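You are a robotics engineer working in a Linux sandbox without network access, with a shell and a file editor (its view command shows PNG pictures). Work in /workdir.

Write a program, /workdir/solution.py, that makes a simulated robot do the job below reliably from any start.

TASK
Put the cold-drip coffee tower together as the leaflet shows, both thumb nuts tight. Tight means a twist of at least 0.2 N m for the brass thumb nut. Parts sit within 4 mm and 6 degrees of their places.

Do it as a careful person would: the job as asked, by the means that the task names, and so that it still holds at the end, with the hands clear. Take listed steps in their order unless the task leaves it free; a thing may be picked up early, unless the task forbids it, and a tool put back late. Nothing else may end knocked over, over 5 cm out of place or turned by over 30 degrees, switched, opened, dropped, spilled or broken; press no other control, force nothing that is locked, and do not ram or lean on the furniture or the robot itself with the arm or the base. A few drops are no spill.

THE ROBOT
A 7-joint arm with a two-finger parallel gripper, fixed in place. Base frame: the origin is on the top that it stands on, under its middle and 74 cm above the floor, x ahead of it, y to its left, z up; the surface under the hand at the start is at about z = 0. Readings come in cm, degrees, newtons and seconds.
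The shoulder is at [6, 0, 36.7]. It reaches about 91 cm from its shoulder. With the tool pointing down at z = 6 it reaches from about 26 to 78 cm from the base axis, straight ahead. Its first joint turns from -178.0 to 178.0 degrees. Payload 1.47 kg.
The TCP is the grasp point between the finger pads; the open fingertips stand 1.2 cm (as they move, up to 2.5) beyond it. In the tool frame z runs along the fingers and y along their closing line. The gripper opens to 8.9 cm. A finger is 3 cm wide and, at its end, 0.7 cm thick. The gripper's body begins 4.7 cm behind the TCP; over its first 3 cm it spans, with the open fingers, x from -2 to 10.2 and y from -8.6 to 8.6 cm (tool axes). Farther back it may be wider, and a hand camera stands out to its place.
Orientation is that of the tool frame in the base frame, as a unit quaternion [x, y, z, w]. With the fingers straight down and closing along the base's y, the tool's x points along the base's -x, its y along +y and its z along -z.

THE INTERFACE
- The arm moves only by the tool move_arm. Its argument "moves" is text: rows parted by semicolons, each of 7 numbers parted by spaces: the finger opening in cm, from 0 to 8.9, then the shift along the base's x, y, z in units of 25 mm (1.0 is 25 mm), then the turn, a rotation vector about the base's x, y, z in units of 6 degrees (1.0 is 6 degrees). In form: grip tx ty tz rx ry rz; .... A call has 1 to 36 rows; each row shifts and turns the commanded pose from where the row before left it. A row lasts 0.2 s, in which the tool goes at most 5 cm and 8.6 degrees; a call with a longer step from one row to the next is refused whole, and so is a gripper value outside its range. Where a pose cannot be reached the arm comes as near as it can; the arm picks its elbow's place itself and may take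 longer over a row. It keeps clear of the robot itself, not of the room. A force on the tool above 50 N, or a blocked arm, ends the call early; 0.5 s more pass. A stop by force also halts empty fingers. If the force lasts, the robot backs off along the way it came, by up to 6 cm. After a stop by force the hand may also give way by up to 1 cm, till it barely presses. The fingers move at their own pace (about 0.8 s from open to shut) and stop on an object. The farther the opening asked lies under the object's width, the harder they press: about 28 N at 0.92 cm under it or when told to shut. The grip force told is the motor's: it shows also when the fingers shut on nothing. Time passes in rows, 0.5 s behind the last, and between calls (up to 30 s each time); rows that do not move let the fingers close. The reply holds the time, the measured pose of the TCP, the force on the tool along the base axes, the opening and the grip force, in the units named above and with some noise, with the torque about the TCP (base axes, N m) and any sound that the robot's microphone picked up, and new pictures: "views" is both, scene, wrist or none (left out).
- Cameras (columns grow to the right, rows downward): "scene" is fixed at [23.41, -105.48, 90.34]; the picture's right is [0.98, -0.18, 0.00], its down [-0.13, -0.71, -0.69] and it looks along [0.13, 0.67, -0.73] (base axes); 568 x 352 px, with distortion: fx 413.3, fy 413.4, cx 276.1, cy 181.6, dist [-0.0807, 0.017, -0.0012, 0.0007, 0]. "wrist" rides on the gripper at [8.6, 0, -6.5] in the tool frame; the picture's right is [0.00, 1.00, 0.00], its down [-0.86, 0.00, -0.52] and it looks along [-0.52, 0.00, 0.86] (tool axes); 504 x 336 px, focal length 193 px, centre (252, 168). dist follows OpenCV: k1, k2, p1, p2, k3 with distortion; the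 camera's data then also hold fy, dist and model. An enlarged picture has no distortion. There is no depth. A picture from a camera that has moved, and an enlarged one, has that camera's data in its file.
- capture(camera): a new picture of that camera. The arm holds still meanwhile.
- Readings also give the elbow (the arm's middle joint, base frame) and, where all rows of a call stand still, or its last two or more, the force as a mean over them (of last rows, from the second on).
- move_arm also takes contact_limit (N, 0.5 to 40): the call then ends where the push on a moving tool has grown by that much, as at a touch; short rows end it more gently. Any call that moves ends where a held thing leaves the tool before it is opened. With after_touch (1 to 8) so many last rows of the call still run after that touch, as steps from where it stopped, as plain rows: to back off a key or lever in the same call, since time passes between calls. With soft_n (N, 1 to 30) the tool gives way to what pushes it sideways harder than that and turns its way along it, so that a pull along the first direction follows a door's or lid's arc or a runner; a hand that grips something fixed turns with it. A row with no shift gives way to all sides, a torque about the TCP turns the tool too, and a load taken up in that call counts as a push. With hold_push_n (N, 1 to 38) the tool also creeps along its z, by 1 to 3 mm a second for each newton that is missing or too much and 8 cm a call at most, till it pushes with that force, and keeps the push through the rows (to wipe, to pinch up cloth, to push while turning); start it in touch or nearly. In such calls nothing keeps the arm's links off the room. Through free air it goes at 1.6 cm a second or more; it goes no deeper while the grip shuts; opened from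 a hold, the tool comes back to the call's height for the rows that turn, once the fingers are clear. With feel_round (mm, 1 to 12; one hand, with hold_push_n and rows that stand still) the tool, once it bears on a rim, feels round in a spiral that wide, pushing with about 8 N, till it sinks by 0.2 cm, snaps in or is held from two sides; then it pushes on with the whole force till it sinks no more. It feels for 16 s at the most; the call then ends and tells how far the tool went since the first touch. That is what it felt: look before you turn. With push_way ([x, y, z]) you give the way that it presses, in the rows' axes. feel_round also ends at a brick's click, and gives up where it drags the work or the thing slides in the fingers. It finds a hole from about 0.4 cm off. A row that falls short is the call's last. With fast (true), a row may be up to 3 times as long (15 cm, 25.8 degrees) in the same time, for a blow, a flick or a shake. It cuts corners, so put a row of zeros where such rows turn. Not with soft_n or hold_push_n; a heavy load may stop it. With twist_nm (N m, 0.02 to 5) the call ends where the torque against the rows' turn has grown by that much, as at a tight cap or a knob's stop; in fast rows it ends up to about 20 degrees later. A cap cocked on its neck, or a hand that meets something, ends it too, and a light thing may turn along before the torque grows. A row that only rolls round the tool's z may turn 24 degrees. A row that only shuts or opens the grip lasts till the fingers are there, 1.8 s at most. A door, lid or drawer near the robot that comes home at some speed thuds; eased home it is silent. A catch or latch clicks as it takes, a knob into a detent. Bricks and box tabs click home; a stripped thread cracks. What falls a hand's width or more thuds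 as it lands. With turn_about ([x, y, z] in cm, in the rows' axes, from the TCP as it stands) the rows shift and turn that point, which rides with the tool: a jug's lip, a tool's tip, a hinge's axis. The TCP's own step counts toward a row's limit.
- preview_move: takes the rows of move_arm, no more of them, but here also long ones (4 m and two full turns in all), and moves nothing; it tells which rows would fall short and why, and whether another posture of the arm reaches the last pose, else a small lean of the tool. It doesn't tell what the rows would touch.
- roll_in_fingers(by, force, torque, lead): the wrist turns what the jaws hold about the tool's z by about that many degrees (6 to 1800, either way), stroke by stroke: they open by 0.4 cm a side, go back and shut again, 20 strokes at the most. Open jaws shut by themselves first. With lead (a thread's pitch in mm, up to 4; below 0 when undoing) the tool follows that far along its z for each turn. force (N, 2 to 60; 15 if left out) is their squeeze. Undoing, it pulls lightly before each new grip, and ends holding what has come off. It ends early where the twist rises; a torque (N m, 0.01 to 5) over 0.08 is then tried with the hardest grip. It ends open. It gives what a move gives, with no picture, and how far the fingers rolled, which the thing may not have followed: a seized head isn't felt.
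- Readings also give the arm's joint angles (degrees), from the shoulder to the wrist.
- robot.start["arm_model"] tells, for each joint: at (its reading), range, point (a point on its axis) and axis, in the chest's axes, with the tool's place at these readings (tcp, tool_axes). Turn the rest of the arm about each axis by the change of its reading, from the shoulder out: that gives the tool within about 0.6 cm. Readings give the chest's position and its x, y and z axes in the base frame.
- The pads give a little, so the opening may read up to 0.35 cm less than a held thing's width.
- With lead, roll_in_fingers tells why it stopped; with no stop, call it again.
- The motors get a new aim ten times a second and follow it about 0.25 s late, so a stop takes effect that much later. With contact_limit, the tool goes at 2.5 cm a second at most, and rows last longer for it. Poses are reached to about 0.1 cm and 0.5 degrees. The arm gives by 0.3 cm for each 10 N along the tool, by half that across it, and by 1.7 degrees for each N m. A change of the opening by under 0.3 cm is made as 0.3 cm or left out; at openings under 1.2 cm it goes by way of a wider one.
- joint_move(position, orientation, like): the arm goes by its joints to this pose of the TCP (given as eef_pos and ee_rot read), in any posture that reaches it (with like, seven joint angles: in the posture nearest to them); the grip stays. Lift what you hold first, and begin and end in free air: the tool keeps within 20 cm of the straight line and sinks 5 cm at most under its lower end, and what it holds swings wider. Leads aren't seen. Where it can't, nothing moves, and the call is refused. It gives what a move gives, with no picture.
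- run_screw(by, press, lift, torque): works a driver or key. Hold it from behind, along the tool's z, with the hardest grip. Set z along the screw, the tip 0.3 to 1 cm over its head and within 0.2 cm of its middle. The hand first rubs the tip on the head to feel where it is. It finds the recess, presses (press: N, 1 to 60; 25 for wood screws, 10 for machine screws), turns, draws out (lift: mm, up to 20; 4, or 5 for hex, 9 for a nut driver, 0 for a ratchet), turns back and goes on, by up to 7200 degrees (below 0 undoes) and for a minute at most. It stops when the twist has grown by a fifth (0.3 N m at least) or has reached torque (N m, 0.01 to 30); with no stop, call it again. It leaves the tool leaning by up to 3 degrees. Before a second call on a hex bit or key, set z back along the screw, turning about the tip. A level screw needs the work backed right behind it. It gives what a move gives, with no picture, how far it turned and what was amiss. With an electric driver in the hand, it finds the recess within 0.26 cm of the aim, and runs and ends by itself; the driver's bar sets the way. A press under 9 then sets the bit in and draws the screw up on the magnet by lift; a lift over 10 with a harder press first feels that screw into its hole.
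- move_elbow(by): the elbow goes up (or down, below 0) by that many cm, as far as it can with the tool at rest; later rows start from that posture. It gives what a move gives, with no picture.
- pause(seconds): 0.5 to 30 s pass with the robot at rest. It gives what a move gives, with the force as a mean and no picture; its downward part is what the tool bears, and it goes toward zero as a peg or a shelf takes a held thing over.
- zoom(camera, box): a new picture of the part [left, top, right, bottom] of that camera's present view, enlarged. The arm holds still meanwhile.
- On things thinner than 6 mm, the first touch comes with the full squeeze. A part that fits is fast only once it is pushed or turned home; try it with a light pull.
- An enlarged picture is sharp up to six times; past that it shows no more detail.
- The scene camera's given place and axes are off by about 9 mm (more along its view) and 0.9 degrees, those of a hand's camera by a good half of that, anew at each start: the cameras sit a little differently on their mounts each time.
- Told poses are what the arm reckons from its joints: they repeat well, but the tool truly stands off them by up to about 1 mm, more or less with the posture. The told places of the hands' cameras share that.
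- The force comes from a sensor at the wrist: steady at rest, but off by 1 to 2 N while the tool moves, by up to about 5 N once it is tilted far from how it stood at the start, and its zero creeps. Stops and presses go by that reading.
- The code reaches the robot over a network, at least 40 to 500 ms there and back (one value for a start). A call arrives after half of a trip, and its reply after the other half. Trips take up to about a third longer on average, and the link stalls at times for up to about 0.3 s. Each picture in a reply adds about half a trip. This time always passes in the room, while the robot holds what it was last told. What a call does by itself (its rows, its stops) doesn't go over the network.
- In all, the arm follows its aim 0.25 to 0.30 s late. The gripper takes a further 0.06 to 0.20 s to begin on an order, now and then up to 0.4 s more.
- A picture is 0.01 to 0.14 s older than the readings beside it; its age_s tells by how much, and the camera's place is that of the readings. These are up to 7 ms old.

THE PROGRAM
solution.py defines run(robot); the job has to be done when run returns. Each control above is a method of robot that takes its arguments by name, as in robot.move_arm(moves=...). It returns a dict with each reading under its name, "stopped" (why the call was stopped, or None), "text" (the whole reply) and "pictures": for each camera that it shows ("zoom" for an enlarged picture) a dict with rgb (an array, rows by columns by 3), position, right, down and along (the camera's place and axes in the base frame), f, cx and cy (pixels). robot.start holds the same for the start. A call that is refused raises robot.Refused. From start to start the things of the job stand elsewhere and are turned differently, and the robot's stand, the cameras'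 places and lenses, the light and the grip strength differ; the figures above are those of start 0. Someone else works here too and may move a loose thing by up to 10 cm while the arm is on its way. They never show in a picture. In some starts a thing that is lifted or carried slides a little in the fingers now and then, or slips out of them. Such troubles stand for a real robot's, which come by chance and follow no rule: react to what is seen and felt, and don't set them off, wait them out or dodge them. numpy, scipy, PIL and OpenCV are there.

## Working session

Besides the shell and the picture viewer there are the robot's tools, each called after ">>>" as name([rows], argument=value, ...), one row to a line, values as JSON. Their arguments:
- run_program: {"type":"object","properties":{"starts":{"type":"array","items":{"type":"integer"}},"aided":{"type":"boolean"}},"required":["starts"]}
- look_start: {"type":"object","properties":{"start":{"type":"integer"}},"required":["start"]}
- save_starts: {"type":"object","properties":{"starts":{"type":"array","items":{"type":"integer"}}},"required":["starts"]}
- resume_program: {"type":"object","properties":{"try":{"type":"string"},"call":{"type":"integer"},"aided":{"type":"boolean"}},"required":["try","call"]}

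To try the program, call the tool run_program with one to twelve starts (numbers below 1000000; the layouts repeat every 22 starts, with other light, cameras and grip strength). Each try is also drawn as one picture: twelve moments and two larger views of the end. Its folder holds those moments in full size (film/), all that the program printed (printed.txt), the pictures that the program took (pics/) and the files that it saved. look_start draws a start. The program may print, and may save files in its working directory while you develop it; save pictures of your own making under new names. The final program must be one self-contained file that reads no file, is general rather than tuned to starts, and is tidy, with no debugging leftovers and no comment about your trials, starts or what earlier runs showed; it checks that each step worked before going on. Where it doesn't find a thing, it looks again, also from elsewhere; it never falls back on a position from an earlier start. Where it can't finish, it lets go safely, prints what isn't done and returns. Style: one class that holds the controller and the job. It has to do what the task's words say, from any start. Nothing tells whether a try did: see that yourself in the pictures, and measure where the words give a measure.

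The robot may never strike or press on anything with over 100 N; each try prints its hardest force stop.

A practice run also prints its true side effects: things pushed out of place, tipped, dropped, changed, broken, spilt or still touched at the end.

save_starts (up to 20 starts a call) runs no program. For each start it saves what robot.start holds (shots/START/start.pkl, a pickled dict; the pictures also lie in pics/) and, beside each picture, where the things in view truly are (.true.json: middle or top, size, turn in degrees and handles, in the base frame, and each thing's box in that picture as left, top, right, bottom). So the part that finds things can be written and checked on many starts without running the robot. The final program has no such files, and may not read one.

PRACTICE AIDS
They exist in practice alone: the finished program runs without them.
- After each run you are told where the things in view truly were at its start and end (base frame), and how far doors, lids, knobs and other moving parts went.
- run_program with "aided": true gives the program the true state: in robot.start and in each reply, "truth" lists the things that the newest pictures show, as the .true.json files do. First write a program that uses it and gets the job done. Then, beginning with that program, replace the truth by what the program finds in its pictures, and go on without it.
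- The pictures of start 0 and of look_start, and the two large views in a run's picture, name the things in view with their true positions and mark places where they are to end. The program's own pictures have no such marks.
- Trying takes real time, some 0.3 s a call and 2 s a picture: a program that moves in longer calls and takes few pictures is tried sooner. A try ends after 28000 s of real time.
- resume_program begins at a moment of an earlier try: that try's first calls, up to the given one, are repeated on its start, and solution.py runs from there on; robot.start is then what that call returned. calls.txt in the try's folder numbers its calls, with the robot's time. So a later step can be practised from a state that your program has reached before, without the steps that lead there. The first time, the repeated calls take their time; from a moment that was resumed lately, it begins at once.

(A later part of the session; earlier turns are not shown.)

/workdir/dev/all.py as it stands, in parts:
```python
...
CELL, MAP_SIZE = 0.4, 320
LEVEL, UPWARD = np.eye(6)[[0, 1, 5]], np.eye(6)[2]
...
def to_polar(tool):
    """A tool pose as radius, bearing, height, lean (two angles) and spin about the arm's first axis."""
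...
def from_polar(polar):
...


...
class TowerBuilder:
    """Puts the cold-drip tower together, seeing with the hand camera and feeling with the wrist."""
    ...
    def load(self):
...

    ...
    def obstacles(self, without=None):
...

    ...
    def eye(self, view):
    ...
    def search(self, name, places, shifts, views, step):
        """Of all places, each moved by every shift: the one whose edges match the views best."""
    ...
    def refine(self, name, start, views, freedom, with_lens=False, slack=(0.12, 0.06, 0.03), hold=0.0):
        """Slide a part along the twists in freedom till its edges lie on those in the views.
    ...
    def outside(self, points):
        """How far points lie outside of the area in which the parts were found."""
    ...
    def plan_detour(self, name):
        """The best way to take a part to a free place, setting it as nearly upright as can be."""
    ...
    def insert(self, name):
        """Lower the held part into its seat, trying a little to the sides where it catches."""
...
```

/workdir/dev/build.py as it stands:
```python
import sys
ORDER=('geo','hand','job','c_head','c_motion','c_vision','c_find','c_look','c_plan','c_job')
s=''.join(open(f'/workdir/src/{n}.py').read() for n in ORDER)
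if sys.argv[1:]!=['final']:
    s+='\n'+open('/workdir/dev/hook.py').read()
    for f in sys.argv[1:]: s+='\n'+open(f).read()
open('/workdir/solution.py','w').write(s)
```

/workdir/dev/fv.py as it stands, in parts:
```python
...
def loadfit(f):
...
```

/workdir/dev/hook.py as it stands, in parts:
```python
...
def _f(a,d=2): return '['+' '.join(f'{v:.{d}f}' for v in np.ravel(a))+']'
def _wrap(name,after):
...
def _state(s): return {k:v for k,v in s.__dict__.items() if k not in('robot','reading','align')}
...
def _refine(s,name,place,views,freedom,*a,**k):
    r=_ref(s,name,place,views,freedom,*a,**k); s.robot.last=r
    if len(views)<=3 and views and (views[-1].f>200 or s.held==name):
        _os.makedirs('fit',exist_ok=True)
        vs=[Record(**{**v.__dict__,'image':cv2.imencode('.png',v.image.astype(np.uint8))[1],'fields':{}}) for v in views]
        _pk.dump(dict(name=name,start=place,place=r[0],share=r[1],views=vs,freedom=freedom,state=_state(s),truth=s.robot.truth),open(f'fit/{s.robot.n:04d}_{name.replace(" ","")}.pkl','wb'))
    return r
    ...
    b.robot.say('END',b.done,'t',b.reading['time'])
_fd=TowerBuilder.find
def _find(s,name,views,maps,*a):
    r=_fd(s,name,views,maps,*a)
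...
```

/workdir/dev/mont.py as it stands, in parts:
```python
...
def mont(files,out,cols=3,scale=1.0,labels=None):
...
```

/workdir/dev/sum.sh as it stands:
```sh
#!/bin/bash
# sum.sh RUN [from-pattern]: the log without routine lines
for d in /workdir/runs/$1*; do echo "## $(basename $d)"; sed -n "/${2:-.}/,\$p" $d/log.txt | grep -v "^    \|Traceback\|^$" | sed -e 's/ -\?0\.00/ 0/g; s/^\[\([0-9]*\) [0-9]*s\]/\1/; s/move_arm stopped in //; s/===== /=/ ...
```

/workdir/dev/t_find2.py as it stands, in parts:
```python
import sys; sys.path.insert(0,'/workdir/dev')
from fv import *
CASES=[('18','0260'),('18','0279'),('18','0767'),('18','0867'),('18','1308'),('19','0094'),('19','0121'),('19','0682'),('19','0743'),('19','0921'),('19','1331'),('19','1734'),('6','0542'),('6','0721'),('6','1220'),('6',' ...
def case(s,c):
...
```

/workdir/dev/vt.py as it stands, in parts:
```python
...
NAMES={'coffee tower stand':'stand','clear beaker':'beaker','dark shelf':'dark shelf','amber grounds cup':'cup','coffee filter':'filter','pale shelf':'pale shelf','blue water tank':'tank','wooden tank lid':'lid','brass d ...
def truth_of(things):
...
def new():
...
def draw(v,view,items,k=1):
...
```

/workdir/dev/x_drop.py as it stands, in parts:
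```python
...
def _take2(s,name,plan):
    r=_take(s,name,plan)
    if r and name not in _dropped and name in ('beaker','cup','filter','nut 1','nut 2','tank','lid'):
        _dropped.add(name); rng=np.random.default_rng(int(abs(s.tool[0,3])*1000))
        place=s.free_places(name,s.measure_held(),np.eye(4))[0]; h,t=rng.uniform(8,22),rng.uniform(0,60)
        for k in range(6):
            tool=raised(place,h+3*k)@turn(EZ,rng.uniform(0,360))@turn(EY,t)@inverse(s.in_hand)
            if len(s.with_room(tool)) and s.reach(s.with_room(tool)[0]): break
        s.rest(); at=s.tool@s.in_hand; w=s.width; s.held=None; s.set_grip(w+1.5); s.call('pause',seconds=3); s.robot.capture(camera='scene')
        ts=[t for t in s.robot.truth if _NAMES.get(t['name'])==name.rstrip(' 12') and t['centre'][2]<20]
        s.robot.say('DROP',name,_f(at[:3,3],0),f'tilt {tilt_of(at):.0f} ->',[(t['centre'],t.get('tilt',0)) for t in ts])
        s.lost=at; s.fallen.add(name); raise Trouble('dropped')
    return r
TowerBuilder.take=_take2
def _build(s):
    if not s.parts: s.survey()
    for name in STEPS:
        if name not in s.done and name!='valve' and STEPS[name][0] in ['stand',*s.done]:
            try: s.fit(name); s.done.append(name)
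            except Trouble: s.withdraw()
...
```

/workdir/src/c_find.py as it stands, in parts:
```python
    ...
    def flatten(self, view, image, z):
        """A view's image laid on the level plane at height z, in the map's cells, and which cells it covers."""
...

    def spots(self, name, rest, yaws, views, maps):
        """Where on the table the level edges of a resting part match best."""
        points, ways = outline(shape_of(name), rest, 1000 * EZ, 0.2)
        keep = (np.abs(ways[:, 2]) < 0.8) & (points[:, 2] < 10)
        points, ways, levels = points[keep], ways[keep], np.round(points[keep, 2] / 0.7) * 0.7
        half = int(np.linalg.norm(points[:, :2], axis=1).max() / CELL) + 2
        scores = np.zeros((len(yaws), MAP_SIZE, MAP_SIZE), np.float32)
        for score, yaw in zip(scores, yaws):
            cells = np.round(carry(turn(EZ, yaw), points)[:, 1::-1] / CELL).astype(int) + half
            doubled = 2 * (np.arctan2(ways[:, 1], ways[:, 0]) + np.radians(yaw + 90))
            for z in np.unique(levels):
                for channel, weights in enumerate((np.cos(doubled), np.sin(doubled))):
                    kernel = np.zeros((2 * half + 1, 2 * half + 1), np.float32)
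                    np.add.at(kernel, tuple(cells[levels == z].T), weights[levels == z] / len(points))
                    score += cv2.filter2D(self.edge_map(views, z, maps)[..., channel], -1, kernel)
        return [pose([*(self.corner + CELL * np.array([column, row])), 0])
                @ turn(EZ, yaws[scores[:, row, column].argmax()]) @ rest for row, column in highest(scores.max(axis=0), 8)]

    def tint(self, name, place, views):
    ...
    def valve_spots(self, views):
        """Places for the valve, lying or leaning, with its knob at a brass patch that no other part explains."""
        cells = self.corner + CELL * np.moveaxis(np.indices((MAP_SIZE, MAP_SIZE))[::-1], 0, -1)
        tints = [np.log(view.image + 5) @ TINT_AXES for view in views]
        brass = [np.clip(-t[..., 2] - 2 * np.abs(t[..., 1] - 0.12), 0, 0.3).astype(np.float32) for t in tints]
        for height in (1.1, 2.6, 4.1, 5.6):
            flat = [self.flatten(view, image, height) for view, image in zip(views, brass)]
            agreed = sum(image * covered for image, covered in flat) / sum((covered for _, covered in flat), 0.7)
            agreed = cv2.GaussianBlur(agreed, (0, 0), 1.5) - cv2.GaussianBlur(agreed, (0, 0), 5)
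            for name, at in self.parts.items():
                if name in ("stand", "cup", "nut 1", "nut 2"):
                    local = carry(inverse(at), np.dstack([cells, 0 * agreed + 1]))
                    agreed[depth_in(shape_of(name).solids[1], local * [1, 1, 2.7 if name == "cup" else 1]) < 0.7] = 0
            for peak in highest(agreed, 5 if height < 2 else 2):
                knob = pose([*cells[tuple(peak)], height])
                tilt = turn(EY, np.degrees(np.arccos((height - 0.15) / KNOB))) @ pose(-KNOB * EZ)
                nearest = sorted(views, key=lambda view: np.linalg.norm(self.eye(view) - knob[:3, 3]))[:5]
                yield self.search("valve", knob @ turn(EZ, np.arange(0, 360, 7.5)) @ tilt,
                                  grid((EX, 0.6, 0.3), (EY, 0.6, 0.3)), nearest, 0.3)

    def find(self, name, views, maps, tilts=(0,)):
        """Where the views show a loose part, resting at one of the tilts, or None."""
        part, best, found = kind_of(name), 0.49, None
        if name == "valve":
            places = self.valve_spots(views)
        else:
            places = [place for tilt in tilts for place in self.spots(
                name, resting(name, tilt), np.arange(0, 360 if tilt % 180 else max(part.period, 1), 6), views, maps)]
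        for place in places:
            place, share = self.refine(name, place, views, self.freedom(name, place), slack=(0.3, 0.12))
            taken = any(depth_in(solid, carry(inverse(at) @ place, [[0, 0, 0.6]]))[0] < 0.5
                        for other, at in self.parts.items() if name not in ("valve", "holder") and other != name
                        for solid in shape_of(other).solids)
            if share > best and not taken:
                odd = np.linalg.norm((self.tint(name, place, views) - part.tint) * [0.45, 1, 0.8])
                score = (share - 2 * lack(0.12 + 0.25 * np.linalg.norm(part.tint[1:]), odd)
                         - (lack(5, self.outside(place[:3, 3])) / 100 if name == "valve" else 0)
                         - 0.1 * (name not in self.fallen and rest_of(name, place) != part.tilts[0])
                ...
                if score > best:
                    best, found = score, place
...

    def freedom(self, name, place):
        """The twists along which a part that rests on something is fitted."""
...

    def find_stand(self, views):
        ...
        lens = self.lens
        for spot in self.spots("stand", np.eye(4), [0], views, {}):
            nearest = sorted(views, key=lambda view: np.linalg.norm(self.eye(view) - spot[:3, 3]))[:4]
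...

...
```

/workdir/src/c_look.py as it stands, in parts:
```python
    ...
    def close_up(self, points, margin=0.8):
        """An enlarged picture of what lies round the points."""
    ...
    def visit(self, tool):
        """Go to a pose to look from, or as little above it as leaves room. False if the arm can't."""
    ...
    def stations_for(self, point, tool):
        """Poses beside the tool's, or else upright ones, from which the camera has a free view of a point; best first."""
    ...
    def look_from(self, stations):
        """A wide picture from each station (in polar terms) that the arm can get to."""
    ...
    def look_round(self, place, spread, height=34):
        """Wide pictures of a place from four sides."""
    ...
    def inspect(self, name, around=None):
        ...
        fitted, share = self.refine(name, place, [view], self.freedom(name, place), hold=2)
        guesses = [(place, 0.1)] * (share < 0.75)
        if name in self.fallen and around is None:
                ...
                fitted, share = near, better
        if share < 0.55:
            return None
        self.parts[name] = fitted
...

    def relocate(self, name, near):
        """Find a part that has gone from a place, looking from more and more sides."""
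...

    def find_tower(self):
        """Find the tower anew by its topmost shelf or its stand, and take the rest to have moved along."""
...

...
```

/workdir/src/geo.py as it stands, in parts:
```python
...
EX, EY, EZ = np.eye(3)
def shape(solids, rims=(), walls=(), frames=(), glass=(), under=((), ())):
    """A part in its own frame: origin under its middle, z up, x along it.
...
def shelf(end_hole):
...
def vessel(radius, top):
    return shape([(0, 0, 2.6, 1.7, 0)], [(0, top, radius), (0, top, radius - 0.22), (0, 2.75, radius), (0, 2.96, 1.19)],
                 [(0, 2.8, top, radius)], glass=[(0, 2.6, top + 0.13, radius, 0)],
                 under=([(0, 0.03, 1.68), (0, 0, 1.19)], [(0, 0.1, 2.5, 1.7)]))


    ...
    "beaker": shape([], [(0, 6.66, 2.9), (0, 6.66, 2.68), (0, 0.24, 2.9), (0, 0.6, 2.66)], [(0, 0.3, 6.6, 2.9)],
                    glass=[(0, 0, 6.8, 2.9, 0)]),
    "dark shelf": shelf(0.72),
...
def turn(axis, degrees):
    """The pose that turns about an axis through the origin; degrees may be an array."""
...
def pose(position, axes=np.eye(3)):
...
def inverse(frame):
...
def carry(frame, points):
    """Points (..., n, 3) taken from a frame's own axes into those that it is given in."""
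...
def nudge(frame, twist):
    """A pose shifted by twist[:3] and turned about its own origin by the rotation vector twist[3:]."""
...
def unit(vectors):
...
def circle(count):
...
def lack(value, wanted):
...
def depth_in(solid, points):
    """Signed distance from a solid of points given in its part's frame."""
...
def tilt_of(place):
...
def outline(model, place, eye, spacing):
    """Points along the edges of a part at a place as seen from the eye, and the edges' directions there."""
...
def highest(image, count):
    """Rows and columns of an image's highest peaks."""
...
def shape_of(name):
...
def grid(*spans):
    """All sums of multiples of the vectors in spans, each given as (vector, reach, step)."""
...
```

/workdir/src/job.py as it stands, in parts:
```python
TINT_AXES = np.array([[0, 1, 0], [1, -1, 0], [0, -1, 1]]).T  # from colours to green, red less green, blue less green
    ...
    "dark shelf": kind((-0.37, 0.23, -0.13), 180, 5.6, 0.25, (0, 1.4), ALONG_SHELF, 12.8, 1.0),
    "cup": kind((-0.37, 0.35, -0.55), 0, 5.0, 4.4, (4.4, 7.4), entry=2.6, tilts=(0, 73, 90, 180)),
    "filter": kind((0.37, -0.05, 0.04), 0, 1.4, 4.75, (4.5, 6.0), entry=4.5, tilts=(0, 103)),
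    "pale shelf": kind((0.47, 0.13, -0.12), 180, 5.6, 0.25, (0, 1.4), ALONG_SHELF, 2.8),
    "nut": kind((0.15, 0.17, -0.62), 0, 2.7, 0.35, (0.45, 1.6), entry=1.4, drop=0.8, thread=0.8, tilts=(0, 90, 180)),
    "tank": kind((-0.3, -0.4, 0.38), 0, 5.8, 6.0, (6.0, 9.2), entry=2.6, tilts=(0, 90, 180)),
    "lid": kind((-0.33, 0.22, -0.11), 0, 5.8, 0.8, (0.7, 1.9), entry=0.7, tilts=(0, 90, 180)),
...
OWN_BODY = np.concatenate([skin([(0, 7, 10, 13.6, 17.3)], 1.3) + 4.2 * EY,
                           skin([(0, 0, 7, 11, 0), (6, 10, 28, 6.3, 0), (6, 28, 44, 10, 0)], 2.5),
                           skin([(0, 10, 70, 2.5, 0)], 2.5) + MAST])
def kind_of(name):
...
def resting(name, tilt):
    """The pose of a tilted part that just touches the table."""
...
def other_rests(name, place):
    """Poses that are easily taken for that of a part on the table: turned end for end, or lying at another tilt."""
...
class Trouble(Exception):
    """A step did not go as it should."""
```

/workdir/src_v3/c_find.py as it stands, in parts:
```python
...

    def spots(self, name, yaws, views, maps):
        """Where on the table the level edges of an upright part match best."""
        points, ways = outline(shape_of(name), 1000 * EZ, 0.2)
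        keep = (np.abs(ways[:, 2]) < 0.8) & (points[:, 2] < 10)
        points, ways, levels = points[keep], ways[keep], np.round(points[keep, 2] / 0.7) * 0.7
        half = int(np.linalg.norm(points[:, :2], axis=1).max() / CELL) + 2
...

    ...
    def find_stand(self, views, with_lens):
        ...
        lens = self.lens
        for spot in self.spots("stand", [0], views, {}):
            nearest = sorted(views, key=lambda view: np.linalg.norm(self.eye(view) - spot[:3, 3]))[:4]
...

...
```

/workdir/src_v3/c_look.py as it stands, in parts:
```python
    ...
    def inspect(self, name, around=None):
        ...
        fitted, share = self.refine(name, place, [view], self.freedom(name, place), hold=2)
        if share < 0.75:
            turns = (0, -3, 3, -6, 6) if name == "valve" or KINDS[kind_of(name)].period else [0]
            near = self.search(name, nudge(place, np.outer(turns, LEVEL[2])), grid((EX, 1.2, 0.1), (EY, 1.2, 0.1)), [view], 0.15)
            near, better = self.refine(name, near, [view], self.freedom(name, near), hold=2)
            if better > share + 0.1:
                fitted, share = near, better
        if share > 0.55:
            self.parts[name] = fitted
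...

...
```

```bash
cd /workdir && rm -rf src_bak6 && cp -r src src_bak6 && python3 - <<'E'
import re
def sub(f,a,b,n=1):
    s=open(f).read(); assert s.count(a)>=1,(f,a); open(f,'w').write(s.replace(a,b) if n==0 else s.replace(a,b,n))
g='src/geo.py'
sub(g,'''    return shape([(0, 0, 2.6, 1.7, 0)], [(0, top, radius), (0, top, radius - 0.22), (0, 2.75, radius), (0, 2.96, 1.19)],
                 [(0, 2.8, top, radius)], glass=[(0, 2.6, top + 0.13, radius, 0)],
                 under=([(0, 0.03, 1.68), (0, 0, 1.19)], [(0, 0.1, 2.5, 1.7)]))''',
'''    return shape([(0, 0, 0.8, 1.4, 0), (0, 0.8, 2.6, 1.7, 0)],
                 [(0, top, radius), (0, top, radius - 0.22), (0, 2.75, radius), (0, 2.96, 1.19)],
                 [(0, 2.8, top, radius)], glass=[(0, 2.6, top + 0.13, radius, 0)],
                 under=([(0, 0, 1.4)], [(0, 0, 0.8, 1.4, 1.7), (0, 0.8, 2.5, 1.7)]))''')
sub(g,'''                    glass=[(0, 0, 6.8, 2.9, 0)]),''','''                    glass=[(0, 0, 6.8, 2.9, 0)], under=([(0, 2.15, 2.9), (0, 4.35, 2.9)], [])),''')
j='src/job.py'
sub(j,'tilts=(0, 73, 90, 180)','tilts=(0, 68, 90, 180)')
sub(j,'(6.0, 9.2), entry=2.6, tilts=(0, 90, 180)','(6.0, 9.2), entry=2.6, tilts=(0, 59, 90, 180)')
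sub(j,'tilts=(0, 103)','tilts=(0, 104)')
s=open(j).read(); s=re.sub(r'def other_rests.*?\n\n\n','',s,flags=re.S,count=1); open(j,'w').write(s)
f='src/c_find.py'
sub(f,'''    def spots(self, name, rest, yaws, views, maps):
        """Where on the table the level edges of a resting part match best."""
        points, ways = outline(shape_of(name), rest, 1000 * EZ, 0.2)
        keep = (np.abs(ways[:, 2]) < 0.8) & (points[:, 2] < 10)
''','''    def spots(self, name, yaws, views, maps):
        """Where on the table the level edges of an upright part match best."""
        points, ways = outline(shape_of(name), np.eye(4), 1000 * EZ, 0.2)
        keep = (np.abs(ways[:, 2]) < 0.8) & (points[:, 2] < 10)
''')
sub(f,'''        return [pose([*(self.corner + CELL * np.array([column, row])), 0])
                @ turn(EZ, yaws[scores[:, row, column].argmax()]) @ rest for row, column in highest(scores.max(axis=0), 8)]
''','''        return [pose([*(self.corner + CELL * np.array([column, row])), 0]) @ turn(EZ, yaws[scores[:, row, column].argmax()])
                for row, column in highest(scores.max(axis=0), 8)]
''')
sub(f,'''                    local = carry(inverse(at), np.dstack([cells, 0 * agreed + 1]))
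                    agreed[depth_in(shape_of(name).solids[1], local * [1, 1, 2.7 if name == "cup" else 1]) < 0.7] = 0
''','''                    x, _, _, *halves = max(shape_of(name).solids, key=lambda solid: solid[3])
                    agreed[depth_in((x, -99, 99, *halves), carry(inverse(at), np.dstack([cells, 0 * agreed]))) < 0.7] = 0
''')
s=open(f).read()
a=s.index('    def find(self, name'); b=s.index('    def freedom')
s=s[:a]+'''    def patches(self, name, views, near):
        """The likeliest spots for a fallen part, to judge by its colour: on the table, the stand's foot or a shelf."""
        part, known, rated = kind_of(name), np.concatenate([self.obstacles(), OWN_BODY]), []
        hue, size = unit(part.tint * [0.3, 1, 0.8]), part.width / CELL / 3.5
        tints = [(np.log(view.image + 5) @ TINT_AXES * [0.3, 1, 0.8]).astype(np.float32) for view in views]
        boards = [(at, [solid for solid in shape_of(other).solids if solid[4]][-1])
                  for other, at in self.parts.items() if kind_of(other).period == 180]
        for at, board in [(np.eye(4), (0, -3, 0, 200, 200)), *boards]:
            level = at[2, 3] + board[2]
            flat = [self.flatten(view, tint, level + part.width / 2) for view, tint in zip(views, tints)]
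            total = sum(np.dstack([tint, np.ones_like(covered)]) * covered[..., None] for tint, covered in flat)
            inner, outer = (cv2.GaussianBlur(total, (0, 0), blur) for blur in (size, 2.5 * size))
            contrast = inner[..., :3] / (inner[..., 3:] + 0.01) - outer[..., :3] / (outer[..., 3:] + 0.01)
            likeness = (contrast @ hue - np.linalg.norm(np.cross(contrast, hue), axis=2)) * (total[..., 3] > 0)
            taller = cKDTree(known[known[:, 2] > level + 0.6, :2])
            for peak in highest(likeness, 60):
                spot = np.r_[self.corner + CELL * peak[::-1], level]
                if depth_in(board, carry(inverse(at), [spot - 0.5 * EZ]))[0] < 0 and taller.query(spot[:2])[0] > 0.7:
                    misses = sum(np.linalg.norm(miss[:3, 3] - spot) < 3 for miss in self.missed)
                    far = np.linalg.norm(spot[:2] - near[:2, 3]) / 20
                    rated.append((likeness[tuple(peak)] / (1 + far ** 2) / 3 ** misses, spot))
        return [spot for _, spot in sorted(rated, key=lambda pair: -pair[0])[:3]]

    def rating(self, name, place, share, views):
        """How sure it is that a part is at a place, from the share of its edges that were found and from its colour."""
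        tint = kind_of(name).tint
        odd = np.linalg.norm((self.tint(name, place, views) - tint) * [0.2 if name in self.fallen else 0.45, 1, 0.8])
        return share - 2 * lack(0.12 + 0.25 * np.linalg.norm(tint[1:]), odd)

    def find(self, name, views, maps):
        """Where the views show a loose part in its usual posture, or None."""
        best, found = 0.49, None
        yaws = np.arange(0, max(kind_of(name).period, 1), 6)
        for place in self.valve_spots(views) if name == "valve" else self.spots(name, yaws, views, maps):
            place, share = self.refine(name, place, views, self.freedom(name, place), slack=(0.3, 0.12))
            taken = any(depth_in(solid, carry(inverse(at) @ place, [[0, 0, 0.6]]))[0] < 0.5
                        for other, at in self.parts.items() if name not in ("valve", "holder") and other != name
                        for solid in shape_of(other).solids)
            if share > best and not taken:
                score = (self.rating(name, place, share, views)
                         - (lack(5, self.outside(place[:3, 3])) / 100 if name == "valve" else 0)
                         - 0.15 * any(np.linalg.norm((miss - place)[:3, 3]) < 2.5 for miss in self.missed))
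                if score > best:
                    best, found = score, place
        return found

    def best_rest(self, name, spot, views):
        """Of all the ways in which a part can rest near a spot, the one that fits the views best, and its rating."""
        half, rated = shape_of(name).height / 2, []
        reach = np.clip(half, 1.2, 3)
        for tilt in kind_of(name).tilts:
            rest = pose(-half * np.sin(np.radians(tilt)) * EX) @ resting(name, tilt)
            places = pose(spot) @ turn(EZ, np.arange(0, 360 if tilt % 180 else 1, 10)) @ rest
            for some in np.array_split(places, 4 if tilt % 180 else 1):
                place = self.search(name, some, grid((EX, reach, reach / 10), (EY, reach, reach / 10)), views, reach / 10)
                place, share = self.refine(name, place, views, self.freedom(name, place), slack=(0.25, 0.12, 0.06, 0.04))
                rated.append((place, self.rating(name, place, share, views)))
        return max(rated, key=lambda pair: pair[1])

'''+s[b:]
s=s.replace('self.spots("stand", np.eye(4), [0], views, {})','self.spots("stand", [0], views, {})')
open(f,'w').write(s)
l='src/c_look.py'
s=open(l).read()
a=s.index('        guesses = [(place, 0.1)]'); b=s.index('        if share < 0.55:\n            return None')
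s=s[:a]+'''        if share < 0.75:
            turns = (0, -3, 3, -6, 6) if len(self.freedom(name, place)) > 2 else [0]
            near = self.search(name, nudge(place, np.outer(turns, LEVEL[2])), grid((EX, 1.2, 0.1), (EY, 1.2, 0.1)), [view], 0.15)
            near, better = self.refine(name, near, [view], self.freedom(name, near), hold=2)
            if better > share + 0.1:
                fitted, share = near, better
'''+s[b:]
a=s.index('    def relocate('); b=s.index('    def find_tower')
s=s[:a]+'''    def examine(self, name, spots):
        """Go from spot to spot and look closely from two sides for a fallen part. Its place, or None."""
        for spot in spots:
            over, views = from_polar([*to_polar(pose(spot))[:2], spot[2] + 8, 0, 0, 0]), []
            for station in self.stations_for(spot, over):
                if len(views) < 2 and self.visit(station):
                    views.append(self.close_up(spot + kind_of(name).width / 2 * EZ + shape_of(name).height / 2 * circle(8), 2.5))
            place, rating = self.best_rest(name, spot, views) if views else (None, 0)
            if rating > 0.55:
                return place
            self.missed.append(pose(spot))
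        return None

    def relocate(self, name, near):
        """Find a part that has gone from a place, looking from more and more sides."""
        self.parts.pop(name, None)
        self.lost, views = near, []
        any_way = name in self.fallen and len(kind_of(name).tilts) > 1
        for spread in (7, 16, None):
            views += self.look_round(near, spread) if spread else self.look_from(self.lookouts)
            if views:
                place = self.examine(name, self.patches(name, views, near)) if any_way else self.find(name, views, {})
                if place is not None:
                    self.parts[name] = place
                    return
        self.fallen ^= {name}  # it may well lie otherwise than was thought
        raise Trouble(f"the {name} was not found")

'''+s[b:]
open(l,'w').write(s)
h='dev/hook.py'
s=open(h).read()
a=s.index('_fd=TowerBuilder.find\n')
s=s[:a]+'''def _dump(s,tag,name,views,**k):
    vs=[Record(**{**v.__dict__,'image':cv2.imencode('.png',v.image.astype(np.uint8))[1],'fields':{}}) for v in views]
    _pk.dump(dict(name=name,views=vs,state=_state(s),truth=s.robot.truth,**k),open(f'{tag}_{s.robot.n:04d}_{name.replace(" ","")}.pkl','wb'))
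_wrap('find',lambda s,o,r,n,views,maps:_dump(s,'find',n,views,place=r) if s.lost is not None else '')
_wrap('patches',lambda s,o,r,n,views,near:(_dump(s,'patch',n,views,near=near),' '.join(_f(p,0) for p in r))[1])
_wrap('best_rest',lambda s,o,r,n,spot,views:(_dump(s,'rest',n,views,spot=spot,place=r[0]),f'{n} q{r[1]:.2f} tilt {tilt_of(r[0]):.0f} views {len(views)}')[1])
'''
s=s.replace("    if len(views)<=3 and views and (views[-1].f>200 or s.held==name):","    if len(views)<=3 and views and (views[-1].f>200 or s.held==name) and k.get('slack',(0,))[0]!=.25:")
open(h,'w').write(s)
E
cat > dev/t_find4.py <<'E'
import sys; sys.path.insert(0,'/workdir/dev')
from t_find2 import *
for s,c in CASES:
    v,d=case(s,c); n=d.name; t=d.t; c3=np.array(t['centre']); ti=t.get('tilt',0); t0=time.time(); v.missed=[]
    sp=v.patches(n,d.views,v.lost); t1=time.time(); ds=[np.linalg.norm((p-c3)[:2]).round(1) for p in sp]
    P,q=v.best_rest(n,sp[int(np.argmin(ds))],d.views)
    print(s,c,n,ti,'d',*ds,'z',*[p[2].round(1) for p in sp],f'q {q:.2f} tilt {tilt_of(P):.0f} err',(carry(P,[shape_of(n).height/2*EZ])[0]-c3).round(1),round((np.degrees(np.arctan2(P[1,2],P[0,2]))-t['yaw']+270)%360-180) if ti%180 else '',f'{t1-t0:.1f}s {time.time()-t1:.1f}s')
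E
python3 dev/t_find4.py
```

```text
18 0260 cup 68 d 0.9 41.6 32.0 z 0.0 0.0 0.0 q 0.74 tilt 68 err [0.1 0.  0. ] 28 0.2s 2.3s
18 0279 cup 68 d 1.2 36.0 39.1 z 0.0 0.0 0.0 q 0.74 tilt 68 err [0.1 0.  0. ] 28 0.2s 2.2s
18 0767 nut 1 90 d 0.3 28.8 17.4 z 0.0 0.0 22.8 q 0.84 tilt 90 err [-0. -0. -0.] 180 0.2s 0.9s
18 0867 nut 1 90 d 29.8 28.5 31.3 z 0.0 0.0 0.0 q 0.59 tilt 90 err [ 18.7 -21.1  -0. ] -46 0.2s 0.7s
18 1308 nut 2 90 d 0.2 43.8 47.4 z 0.0 0.0 0.0 q 0.64 tilt 90 err [-0.5 -0.4 -0. ] -107 0.2s 0.7s
19 0094 beaker 90 d 15.1 15.6 2.0 z 0.0 0.0 0.0 q 0.41 tilt 0 err [0.8 0.1 0.5] -5 0.2s 1.8s
19 0121 beaker 90 d 0.9 20.1 15.6 z 0.0 0.0 0.0 q 0.40 tilt 0 err [0.8 0.  0.5] -5 0.2s 1.8s
19 0682 filter 104 d 7.5 9.9 1.3 z 0.0 0.0 0.0 q 0.69 tilt 104 err [ 0.  -0.1  0.1] 176 0.2s 0.8s
19 0743 filter 104 d 2.4 2.0 9.0 z 0.0 0.0 0.0 q 0.68 tilt 104 err [ 0.  -0.1  0.1] 177 0.2s 1.3s
19 0921 nut 1 90 d 0.3 32.2 33.9 z 0.0 0.0 0.0 q 0.66 tilt 90 err [-0.4 -0.3 -0. ] -1 0.2s 1.2s
19 1331 nut 2 90 d 0.0 16.3 40.6 z 0.0 0.0 0.0 q 0.62 tilt 90 err [-0.5  0.3 -0. ] 2 0.3s 1.1s
19 1734 tank 59 d 0.5 17.6 35.3 z 0.0 0.0 0.0 q 0.62 tilt 59 err [ 0.1 -0.1  0.1] 174 0.2s 3.4s
6 0542 cup 90 d 0.6 22.7 31.0 z 0.0 12.8 0.0 q 0.72 tilt 90 err [ 0.1 -0.   0. ] -180 0.4s 3.3s
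6 0721 filter 104 d 1.9 1.7 27.9 z 0.0 0.0 0.0 q 0.74 tilt 104 err [0.1 0.  0.1] 161 0.2s 1.1s
6 1220 nut 1 90 d 0.2 20.2 12.0 z 0.0 2.3 2.3 q 0.73 tilt 90 err [ 0.3  0.1 -0. ] -2 0.2s 1.2s
6 1646 nut 2 90 d 0.5 16.8 19.0 z 0.0 0.0 0.0 q 0.67 tilt 90 err [ 0.1 -0.1 -0. ] 31 0.3s 1.6s
6 1735 nut 2 90 d 0.2 16.9 14.3 z 0.0 0.0 22.8 q 0.80 tilt 90 err [ 0.2  0.2 -0. ] 0 0.3s 1.7s
6 1175 nut 1 180 d 0.5 20.5 17.9 z 0.0 0.0 2.3 q 0.93 tilt 0 err [0.1 0.  0. ]  0.2s 0.8s
19 0879 nut 1 180 d 0.4 25.7 37.2 z 0.0 2.3 0.0 q 0.67 tilt 0 err [ 0.2 -0.1  0. ]  0.2s 0.9s
18 0722 nut 1 180 d 0.1 26.7 17.4 z 0.0 0.0 22.8 q 0.88 tilt 0 err [-0.   0.1  0. ]  0.2s 0.9s
```

```bash
cd /workdir && sed -i 's/np.array_split(places, 4 if tilt % 180 else 1)/np.array_split(places, 9 if tilt % 180 else 1)/' src/c_find.py && cat > dev/t_find5.py <<'E'
import sys; sys.path.insert(0,'/workdir/dev')
from fv import *
seen=set(); ims=[]; lab=[]
for f in sorted(glob.glob('/workdir/runs/028*/fit/*')+glob.glob('/workdir/runs/027_start0/fit/*nut*')):
    v,d=loadfit(f); n=d.name
    if v.held or n not in v.fallen if hasattr(v,'fallen') else v.held: continue
    if n not in v.parts or len(d.views)>1 or len(kind_of(n).tilts)<2: continue
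    c=carry(v.parts[n],[shape_of(n).height/2*EZ])[0]
    ts=[t for t in d.truth if NAMES.get(t['name'])==n.rstrip(' 12') and np.linalg.norm(t['centre']-c)<2.5 and t['centre'][2]<5]
    if not ts: continue
    t=ts[0]; key=(f[:25],n,str(t['centre']),round(v.eye(d.views[0])[2]/4))
    if key in seen: continue
    seen.add(key); v.parts.pop(n); v.fallen.add(n)
    log=[]; r0=v.rating
    def r(*a): q=r0(*a); log.append((round(tilt_of(a[1])),q)); return q
    v.rating=r
    P,q=v.best_rest(n,np.array(t['centre'])*[1,1,0]+[.3,-.2,0],d.views)
    by={k:round(max(q for kk,q in log if kk==k),2) for k,_ in log}
    print(f[14:25],f[-14:-4],t.get('tilt',0),'->',round(tilt_of(P)),'' if abs(tilt_of(P)-t.get('tilt',0))<5 else 'WRONG',by,(carry(P,[shape_of(n).height/2*EZ])[0]-t['centre']).round(1),'eye',v.eye(d.views[0])[2].round())
    ims.append(draw(v,d.views[0],[(n,P)])[:,84:420]); lab.append(f'{f[-14:-4]} {t.get("tilt",0)} {q:.2f}')
mont(ims[:35],'/workdir/v/a.png',7,.66,lab[:35])
E
rm -f v/a.png; python3 dev/t_find5.py | sed 's/np.float..//g'
```

```text
028_start18 109_beaker 90 -> 90  {0: (0.32), 90: (0.72)} [-0.  -0.1  0. ] eye 20.0
028_start18 159_beaker 90 -> 90  {0: (0.33), 90: (0.76)} [-0.  -0.2  0. ] eye 14.0
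028_start18 t/0266_cup 68 -> 68  {0: (0.34), 68: (0.72), 90: (0.53), 180: (0.4)} [0.1 0.  0. ] eye 20.0
028_start18 /0728_nut1 180 -> 180  {0: (0.76), 90: (0.71), 180: (0.94)} [-0.  0.  0.] eye 17.0
028_start18 /0735_nut1 180 -> 180  {0: (0.88), 90: (0.62), 180: (0.94)} [-0.  0.  0.] eye 20.0
028_start18 /0773_nut1 90 -> 90  {0: (0.3), 90: (0.87), 180: (0.43)} [-0. -0. -0.] eye 16.0
028_start18 /0779_nut1 90 -> 90  {0: (0.6), 90: (0.92), 180: (0.56)} [-0.  -0.  -0.1] eye 20.0
028_start19 100_beaker 90 -> 90  {0: (0.35), 90: (0.58)} [-2.4 -0.3  0. ] eye 21.0
028_start19 t/0606_cup 0 -> 0  {0: (0.88), 68: (0.42), 90: (0.35), 180: (0.44)} [ 0.1 -0.   0. ] eye 20.0
028_start19 /0885_nut1 180 -> 180  {0: (0.77), 90: (0.71), 180: (0.94)} [ 0.1 -0.   0. ] eye 16.0
028_start19 /0890_nut1 180 -> 0 WRONG {0: (0.91), 90: (0.55), 180: (0.76)} [ 0.1 -0.   0. ] eye 21.0
028_start19 /1293_nut2 180 -> 180  {0: (0.75), 90: (0.69), 180: (0.93)} [0.1 0.  0. ] eye 16.0
028_start19 /1300_nut2 180 -> 0 WRONG {0: (0.91), 90: (0.55), 180: (0.86)} [ 0.1 -0.   0. ] eye 21.0
028_start19 /1337_nut2 90 -> 90  {0: (-0.06), 90: (0.92), 180: (0.52)} [ 0.1 -0.  -0. ] eye 16.0
028_start19 /1356_nut2 90 -> 90  {0: (0.47), 90: (0.88), 180: (0.51)} [ 0.  0. -0.] eye 21.0
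028_start6/ t/0548_cup 90 -> 90  {0: (0.16), 68: (0.45), 90: (0.64), 180: (-0.44)} [ 0. -0.  0.] eye 17.0
028_start6/ t/0566_cup 90 -> 90  {0: (0.34), 68: (0.46), 90: (0.57), 180: (0.4)} [ 0.1 -0.   0. ] eye 19.0
028_start6/ /1181_nut1 180 -> 180  {0: (0.74), 90: (0.66), 180: (0.91)} [0. 0. 0.] eye 17.0
028_start6/ /1189_nut1 180 -> 180  {0: (0.87), 90: (0.61), 180: (0.94)} [0.1 0.  0. ] eye 20.0
028_start6/ /1238_nut1 90 -> 90  {0: (0.56), 90: (0.94), 180: (0.63)} [ 0.1 -0.  -0. ] eye 15.0
028_start6/ /1652_nut2 90 -> 90  {0: (0.56), 90: (0.87), 180: (0.64)} [ 0.1  0.  -0. ] eye 20.0
028_start6/ /1694_nut2 180 -> 180  {0: (0.75), 90: (0.73), 180: (0.95)} [0.1 0.  0. ] eye 15.0
028_start6/ /1701_nut2 180 -> 180  {0: (0.88), 90: (0.65), 180: (0.94)} [0.1 0.  0. ] eye 20.0
028_start6/ /1741_nut2 90 -> 90  {0: (0.63), 90: (0.95), 180: (0.62)} [ 0.1  0.  -0. ] eye 15.0
```

View /workdir/v/a.png

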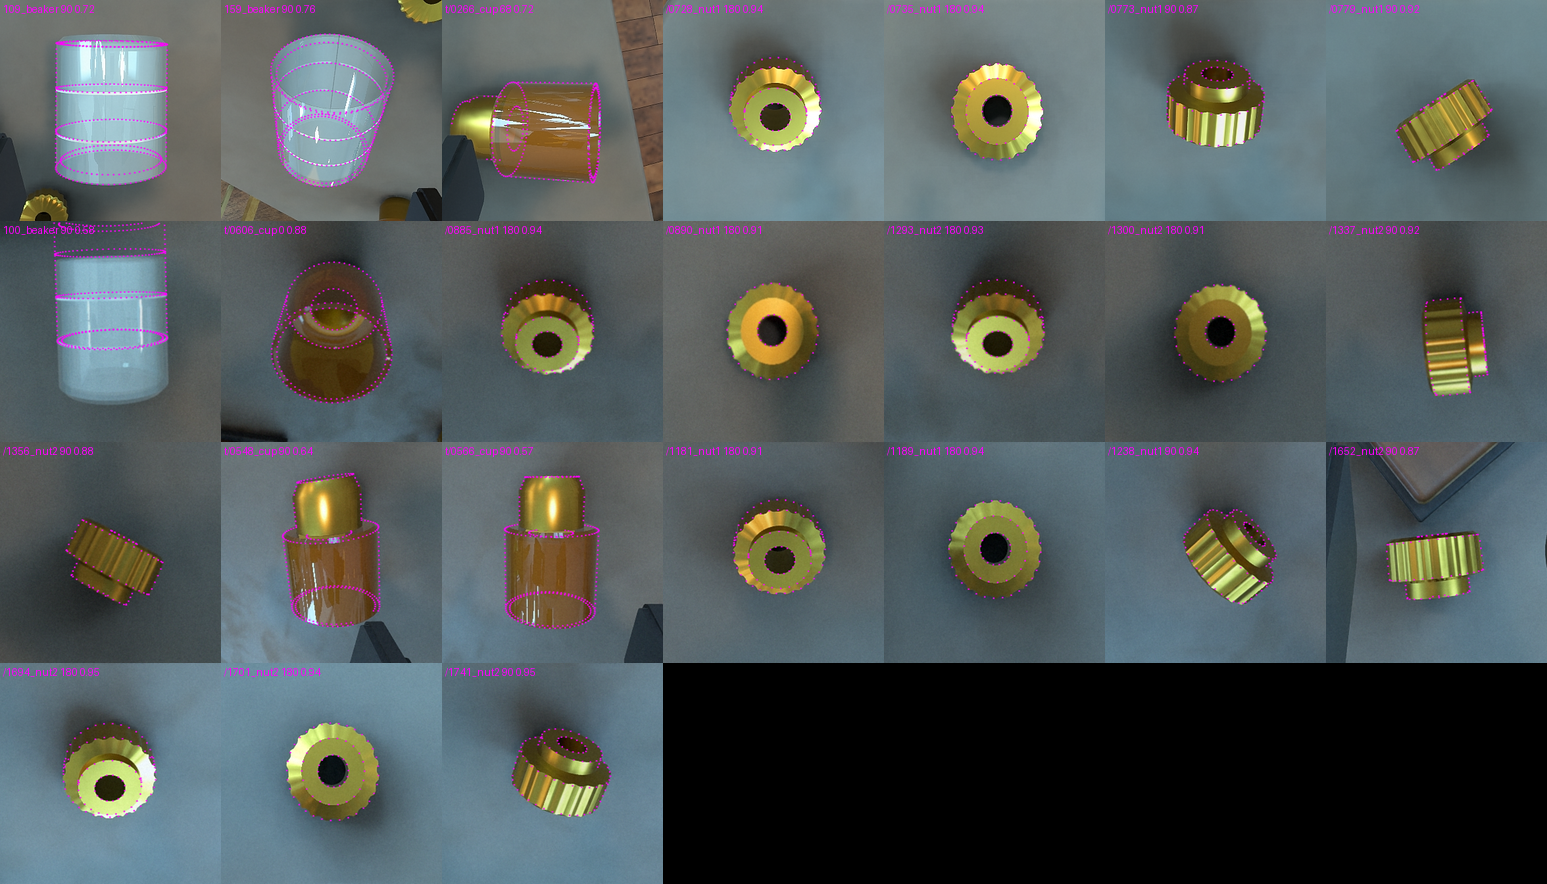

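```bash
cd /workdir && sed -i 's/if len(views) < 2 and self.visit(station)/if len(views) < 3 and self.visit(station)/; s/look closely from two sides for a fallen part/look closely from three sides for a fallen part/' src/c_look.py && N=14 W=150 dev/sum.sh 027_start0 && cat > dev/t_v0.py <<'E'
import sys; sys.path.insert(0,'/workdir/dev')
from vt import *
v=new(); n,st=pickle.load(open('/workdir/runs/027_start0/ck_46_survey.pkl','rb')); v.__dict__.update(st); v.fallen=set()
V=v.parts['valve']; print(V.round(2), tilt_of(V), to_polar(V)[:2])
tr=truth_of(json.load(open(glob.glob('/workdir/shots/0/pics/*scene.true.json')[0]))['things']) if 0 else None
d=np.linalg.norm(v.clutter[:,:2]-V[:2,3],axis=1); print(v.clutter[d<14].round(1))
print({k:p[:3,3].round(1) for k,p in v.parts.items()})
t0=time.time(); p=v.plan_detour('valve'); print(p.cost,time.time()-t0)
v.clutter=v.clutter[:0]; p=v.plan_detour('valve'); print(p.cost)
E
python3 dev/t_v0.py; ls shots/0 shots/0/pics
```

```text
## 027_start0
46 survey lens [-0.08 0.31 0.47 0.26 0.07 0.24] missing set() clutter 194
46 choose_grasp valve cost inf 1s 
46 choose_grasp valve cost inf 1s 
46=beaker 
60 take beaker True F27.6
78 measure_held q0.86 [0.01 0 0.31 0 0.04 0] w5.68
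87 insert tries 2
89 review beaker True q0.90 [0.16 -0.01 0.01 -0.04 -0.08 0]
89=darkshelf 
89 choose_grasp dark shelf cost 13.3 2s pick [26 -18 3 -16 37 -156] w5.6 grip [-6.8 0.0 2.9]
112   stopped: row 7: touch [34.33, -14.77, 2.92]
114 put_aside dark shelf at [32 -28 0]
152=cup 187=filter 
207 inspect cup True q0.67 [0.05 0.01 0]
[[ 1.000e-02 -9.900e-01  1.600e-01  5.759e+01]
 [ 1.200e-01  1.600e-01  9.800e-01 -6.758e+01]
 [-9.900e-01  1.000e-02  1.200e-01  1.500e-01]
 [ 0.000e+00  0.000e+00  0.000e+00  1.000e+00]] 82.84033230403223 [ 85.02356378 -52.64517392]
[]
{'stand': array([ 44.1, -34.7,   0. ]), 'beaker': array([ 20.5, -28.3,   0. ]), 'cup': array([ 26.3, -40.2,   0. ]), 'dark shelf': array([24.4, -8.8,  0. ]), 'filter': array([ 34.4, -43.2,   0. ]), 'holder': array([ 48.5, -61.9,   0. ]), 'lid': array([ 54.2, -51.4,   0. ]), 'nut 1': array([ 29.5, -46.9,   0. ]), 'nut 2': array([ 57.8, -31. ,   0. ]), 'pale shelf': array([ 64.7, -45.8,   0. ]), 'tank': array([ 37.3, -53.8,   0. ]), 'valve': array([ 57.6, -67.6,   0.1])}
25.711644137330964 2.2959463596343994
26.2718635091921
shots/0:
pics
start.pkl

shots/0/pics:
000_scene.json
000_scene.png
000_scene.true.json
000_wrist.json
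000_wrist.png
000_wrist.true.json
```

```bash
cd /workdir && python3 - <<'E'
s=open('dev/x_drop.py').read()
s=s[:s.index('def _build')].replace("('beaker','cup','filter','nut 1','nut 2','tank','lid')","('filter','nut 1','lid')")
open('dev/x_drop2.py','w').write(s)
E
python3 dev/build.py dev/x_drop2.py && python3 dev/undefined.py
```

```text
undefined set()
unused top {'run'}
unused methods set()
unknown self. set()
```

>>> run_program(starts=[0,13], aided=true)

```text
start 0: the program ran to its end; ended at 374 s after 228 calls; force stops 0; side effects: none; picture: runs/029_start0/film.png
truly, at the start (base frame, cm): coffee tower stand middle [44.1, -34.7, 12.1], turned -40.0 degrees; clear beaker middle [20.6, -28.3, 3.4], turned -139.0 degrees; dark shelf middle [24.4, -8.8, 0.7], turned 6.0 degrees; amber grounds cup middle [26.2, -40.3, 3.7], turned 59.0 degrees; coffee filter middle [34.4, -43.2, 3.0], turned 123.0 degrees; pale shelf middle [64.7, -45.8, 0.7], turned -26.0 degrees; blue water tank middle [37.3, -53.7, 4.6], turned 146.0 degrees; wooden tank lid middle [54.1, -51.5, 1.0], turned -138.0 degrees; brass drip valve middle [58.2, -63.3, 0.7], turned 170.0 degrees; brass thumb nut middle [29.5, -47.0, 0.8], turned 146.0 degrees; brass thumb nut middle [57.7, -31.0, 0.8], turned 131.0 degrees; wooden valve holder middle [48.4, -61.9, 2.0], turned -40.0 degrees
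truly, at the end (base frame, cm): coffee tower stand middle [44.1, -34.7, 12.1], turned -40.0 degrees; clear beaker middle [44.2, -34.7, 5.8], turned -107.0 degrees; dark shelf middle [44.2, -34.7, 12.1], turned 140.0 degrees; amber grounds cup middle [44.3, -34.7, 13.9], turned 70.0 degrees; coffee filter middle [33.6, -38.4, 1.3], turned -67.0 degrees; pale shelf middle [64.7, -45.8, 0.7], turned -26.0 degrees; blue water tank middle [37.3, -53.7, 4.6], turned 146.0 degrees; wooden tank lid middle [54.1, -51.5, 1.0], turned -138.0 degrees; brass drip valve middle [58.2, -63.3, 0.7], turned 170.0 degrees; brass thumb nut middle [29.5, -47.0, 0.8], turned 146.0 degrees; brass thumb nut middle [57.7, -31.0, 0.8], turned 131.0 degrees; wooden valve holder middle [48.4, -61.9, 2.0], turned -40.0 degrees
Trying again: dropped.
Trying again: there is no way to take the filter.
Trying again: there is no way to take the filter.
Trying again: there is no way to take the filter.
Trying again: there is no way to take the filter.
Trying again: there is no way to take the filter.
Giving up: the filter could not be fitted.
Not done: filter, pale shelf, nut 1, nut 2, tank, lid, valve.

start 13: the program ran to its end; ended at 786 s after 630 calls; force stops 0; side effects: drip filter on the floor; pressed on side wall with the arm or base; picture: runs/029_start13/film.png
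truly, at the start (base frame, cm): coffee tower stand middle [41.2, -12.0, 12.1], turned 130.0 degrees; clear beaker middle [54.3, -32.7, 3.4], turned 43.0 degrees; dark shelf middle [59.2, -25.3, 0.7], turned 140.0 degrees; amber grounds cup middle [58.9, 5.1, 3.7], turned -21.0 degrees; coffee filter middle [71.0, -21.0, 3.0], turned -3.0 degrees; pale shelf middle [25.4, 12.4, 0.7], turned 140.0 degrees; blue water tank middle [36.0, 14.8, 4.6], turned -11.0 degrees; wooden tank lid middle [28.6, 31.4, 1.0], turned -24.0 degrees; brass drip valve middle [42.0, 25.2, 0.8], turned -131.0 degrees; brass thumb nut middle [28.4, -3.3, 0.8], turned 6.0 degrees; brass thumb nut middle [43.0, 11.6, 0.8], turned 28.0 degrees; wooden valve holder middle [39.9, 22.9, 2.0], turned 139.0 degrees
truly, at the end (base frame, cm): coffee tower stand middle [41.2, -12.0, 12.1], turned 130.0 degrees; clear beaker middle [41.2, -12.0, 5.8], turned 53.0 degrees; dark shelf middle [41.3, -12.0, 12.1], turned -50.0 degrees; amber grounds cup middle [41.3, -12.0, 13.9], turned -11.0 degrees; coffee filter middle [71.8, -16.2, -71.0], turned 136.0 degrees; pale shelf middle [25.4, 12.4, 0.7], turned 140.0 degrees; blue water tank middle [36.0, 14.8, 4.6], turned -11.0 degrees; wooden tank lid middle [28.6, 31.4, 1.0], turned -24.0 degrees; brass drip valve middle [42.0, 25.2, 0.8], turned -131.0 degrees; brass thumb nut middle [28.4, -3.3, 0.8], turned 6.0 degrees; brass thumb nut middle [43.0, 11.6, 0.8], turned 28.0 degrees
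Trying again: dropped.
Trying again: the filter was not found.
Trying again: the filter was not found.
Trying again: the arm was stopped on its way.
Trying again: the arm was stopped on its way.
Trying again: the arm was stopped on its way.
Giving up: the filter could not be fitted.
Not done: filter, pale shelf, nut 1, nut 2, tank, lid, valve.
```

```bash
cd /workdir && N=45 W=170 dev/sum.sh 029 DROP; N=12 dev/sum.sh 029_start13
```

```text
## 029_start0
196 DROP filter [24 -37 12] tilt 43 -> [([33.6, -38.4, 1.3], 104)]
196 TROUBLE dropped [29 -38 18]
213 patches [37 -38 0] [32 -39 0] [38 -32 13]
226 best_rest filter q0.64 tilt 104 views 3
226 relocate filter [30.8 -39.2 2.1] tilt 104
226 choose_grasp filter cost inf 0s 
226 choose_grasp filter cost inf 0s 
226 choose_grasp filter cost inf 0s 
226 TROUBLE there is no way to take the filter [32 -42 13]
226 choose_grasp filter cost inf 0s 
226 choose_grasp filter cost inf 0s 
226 choose_grasp filter cost inf 0s 
226 TROUBLE there is no way to take the filter [32 -42 13]
226 choose_grasp filter cost inf 0s 
226 choose_grasp filter cost inf 0s 
226 choose_grasp filter cost inf 0s 
226 TROUBLE there is no way to take the filter [32 -42 13]
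226 choose_grasp filter cost inf 0s 
226 choose_grasp filter cost inf 0s 
226 choose_grasp filter cost inf 0s 
226 TROUBLE there is no way to take the filter [32 -42 13]
226 choose_grasp filter cost inf 0s 
226 choose_grasp filter cost inf 0s 
226 choose_grasp filter cost inf 0s 
226 TROUBLE there is no way to take the filter [32 -42 13]
226 TROUBLE the filter could not be fitted [32 -42 13]
228 END ['beaker', 'dark shelf', 'cup'] t 373.7
## 029_start13
198 DROP filter [69 -18 18] tilt 42 -> [([71.8, -16.2, -71.0], 0)]
198 TROUBLE dropped [70 -13 24]
211 patches [56 -44 0] [51 -16 2] [39 -17 2]
220 best_rest filter q0.50 tilt 104 views 3
231 best_rest filter q0.30 tilt 104 views 3
244 best_rest filter q0.28 tilt 104 views 3
257 patches [50 -38 0] [46 -19 13] [42 -5 2]
267 best_rest filter q0.51 tilt 104 views 3
282 best_rest filter q0.31 tilt 104 views 3
295 best_rest filter q0.28 tilt 104 views 3
345 patches [63 -52 0] [72 -63 0] [69 -58 0]
357 best_rest filter q0.45 tilt 0 views 3
357 TROUBLE the filter was not found [55 -45 13]
432 TROUBLE the filter was not found [30 -30 38]
444 patches [48 -20 0] [52 -18 0] [48 -12 2]
456 best_rest filter q0.33 tilt 104 views 3
470 best_rest filter q0.22 tilt 0 views 3
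485 best_rest filter q0.35 tilt 0 views 3
497 patches [44 -21 2] [36 -6 13] [56 -44 0]
509 best_rest filter q0.27 tilt 104 views 3
509 reach FAILED [20 -10 22 -0 -0 90]
512   stopped: joint_move the arm was blocked (forearm on something outside) [27.96, -4.95, 29.28]
513 TROUBLE the arm was stopped on its way [28 -5 31]
526 patches [66 -56 0] [51 -16 2] [90 -18 0]
538 best_rest filter q0.29 tilt 104 views 3
551 patches [36 -6 13] [56 -44 0] [98 -26 0]
551 reach FAILED [20 -10 22 -0 -0 90]
553   stopped: joint_move the arm was blocked (forearm on something outside) [29.36, -5.35, 29.33]
554 TROUBLE the arm was stopped on its way [29 -5 31]
567 patches [46 -19 13] [46 -5 0] [56 -44 0]
582 best_rest filter q0.30 tilt 104 views 3
591 best_rest filter q0.32 tilt 104 views 3
601 best_rest filter q0.50 tilt 104 views 3
614 patches [50 -38 0] [98 -26 0] [36 -6 13]
624 best_rest filter q0.44 tilt 104 views 3
624 reach FAILED [20 -10 22 -0 -0 90]
627   stopped: joint_move the arm was blocked (forearm on something outside) [27.86, -5.14, 29.5]
628 TROUBLE the arm was stopped on its way [28 -5 32]
628 TROUBLE the filter could not be fitted [28 -5 32]
629   stopped: joint_move the arm was blocked (forearm on something outside) [27.91, -5.28, 36.93]
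630 TROUBLE the arm was stopped on its way [28 -5 39]
630 END ['beaker', 'dark shelf', 'cup'] t 786.4
## 029_start13
66 survey lens [0.36 0.36 0.35 -0.23 0.14 -0.20] missing set() clutter 437
66 choose_grasp valve cost 17.9 2s pick [43 42 3 -11 -1 -81] w2.2 grip [-1.5 -0.0 9.6]
66 choose_grasp valve cost 17.5 2s pick [43 42 3 -11 -1 -81] w2.2 grip [-1.5 -0.0 9.6]
66=beaker 
81 take beaker True F25.7
100=darkshelf 139=cup 172=filter 
191 REFUSED joint_move [3 47 -3 69 -40 76 -66] from [-17 55 -1 64 1 60 66]
196   SOUND thud, thud
197   SOUND thud, thud
198 DROP filter [69 -18 18] tilt 42 -> [([71.8, -16.2, -71.0], 0)]
198 TROUBLE dropped [70 -13 24]
211 patches [56 -44 0] [51 -16 2] [39 -17 2]
```

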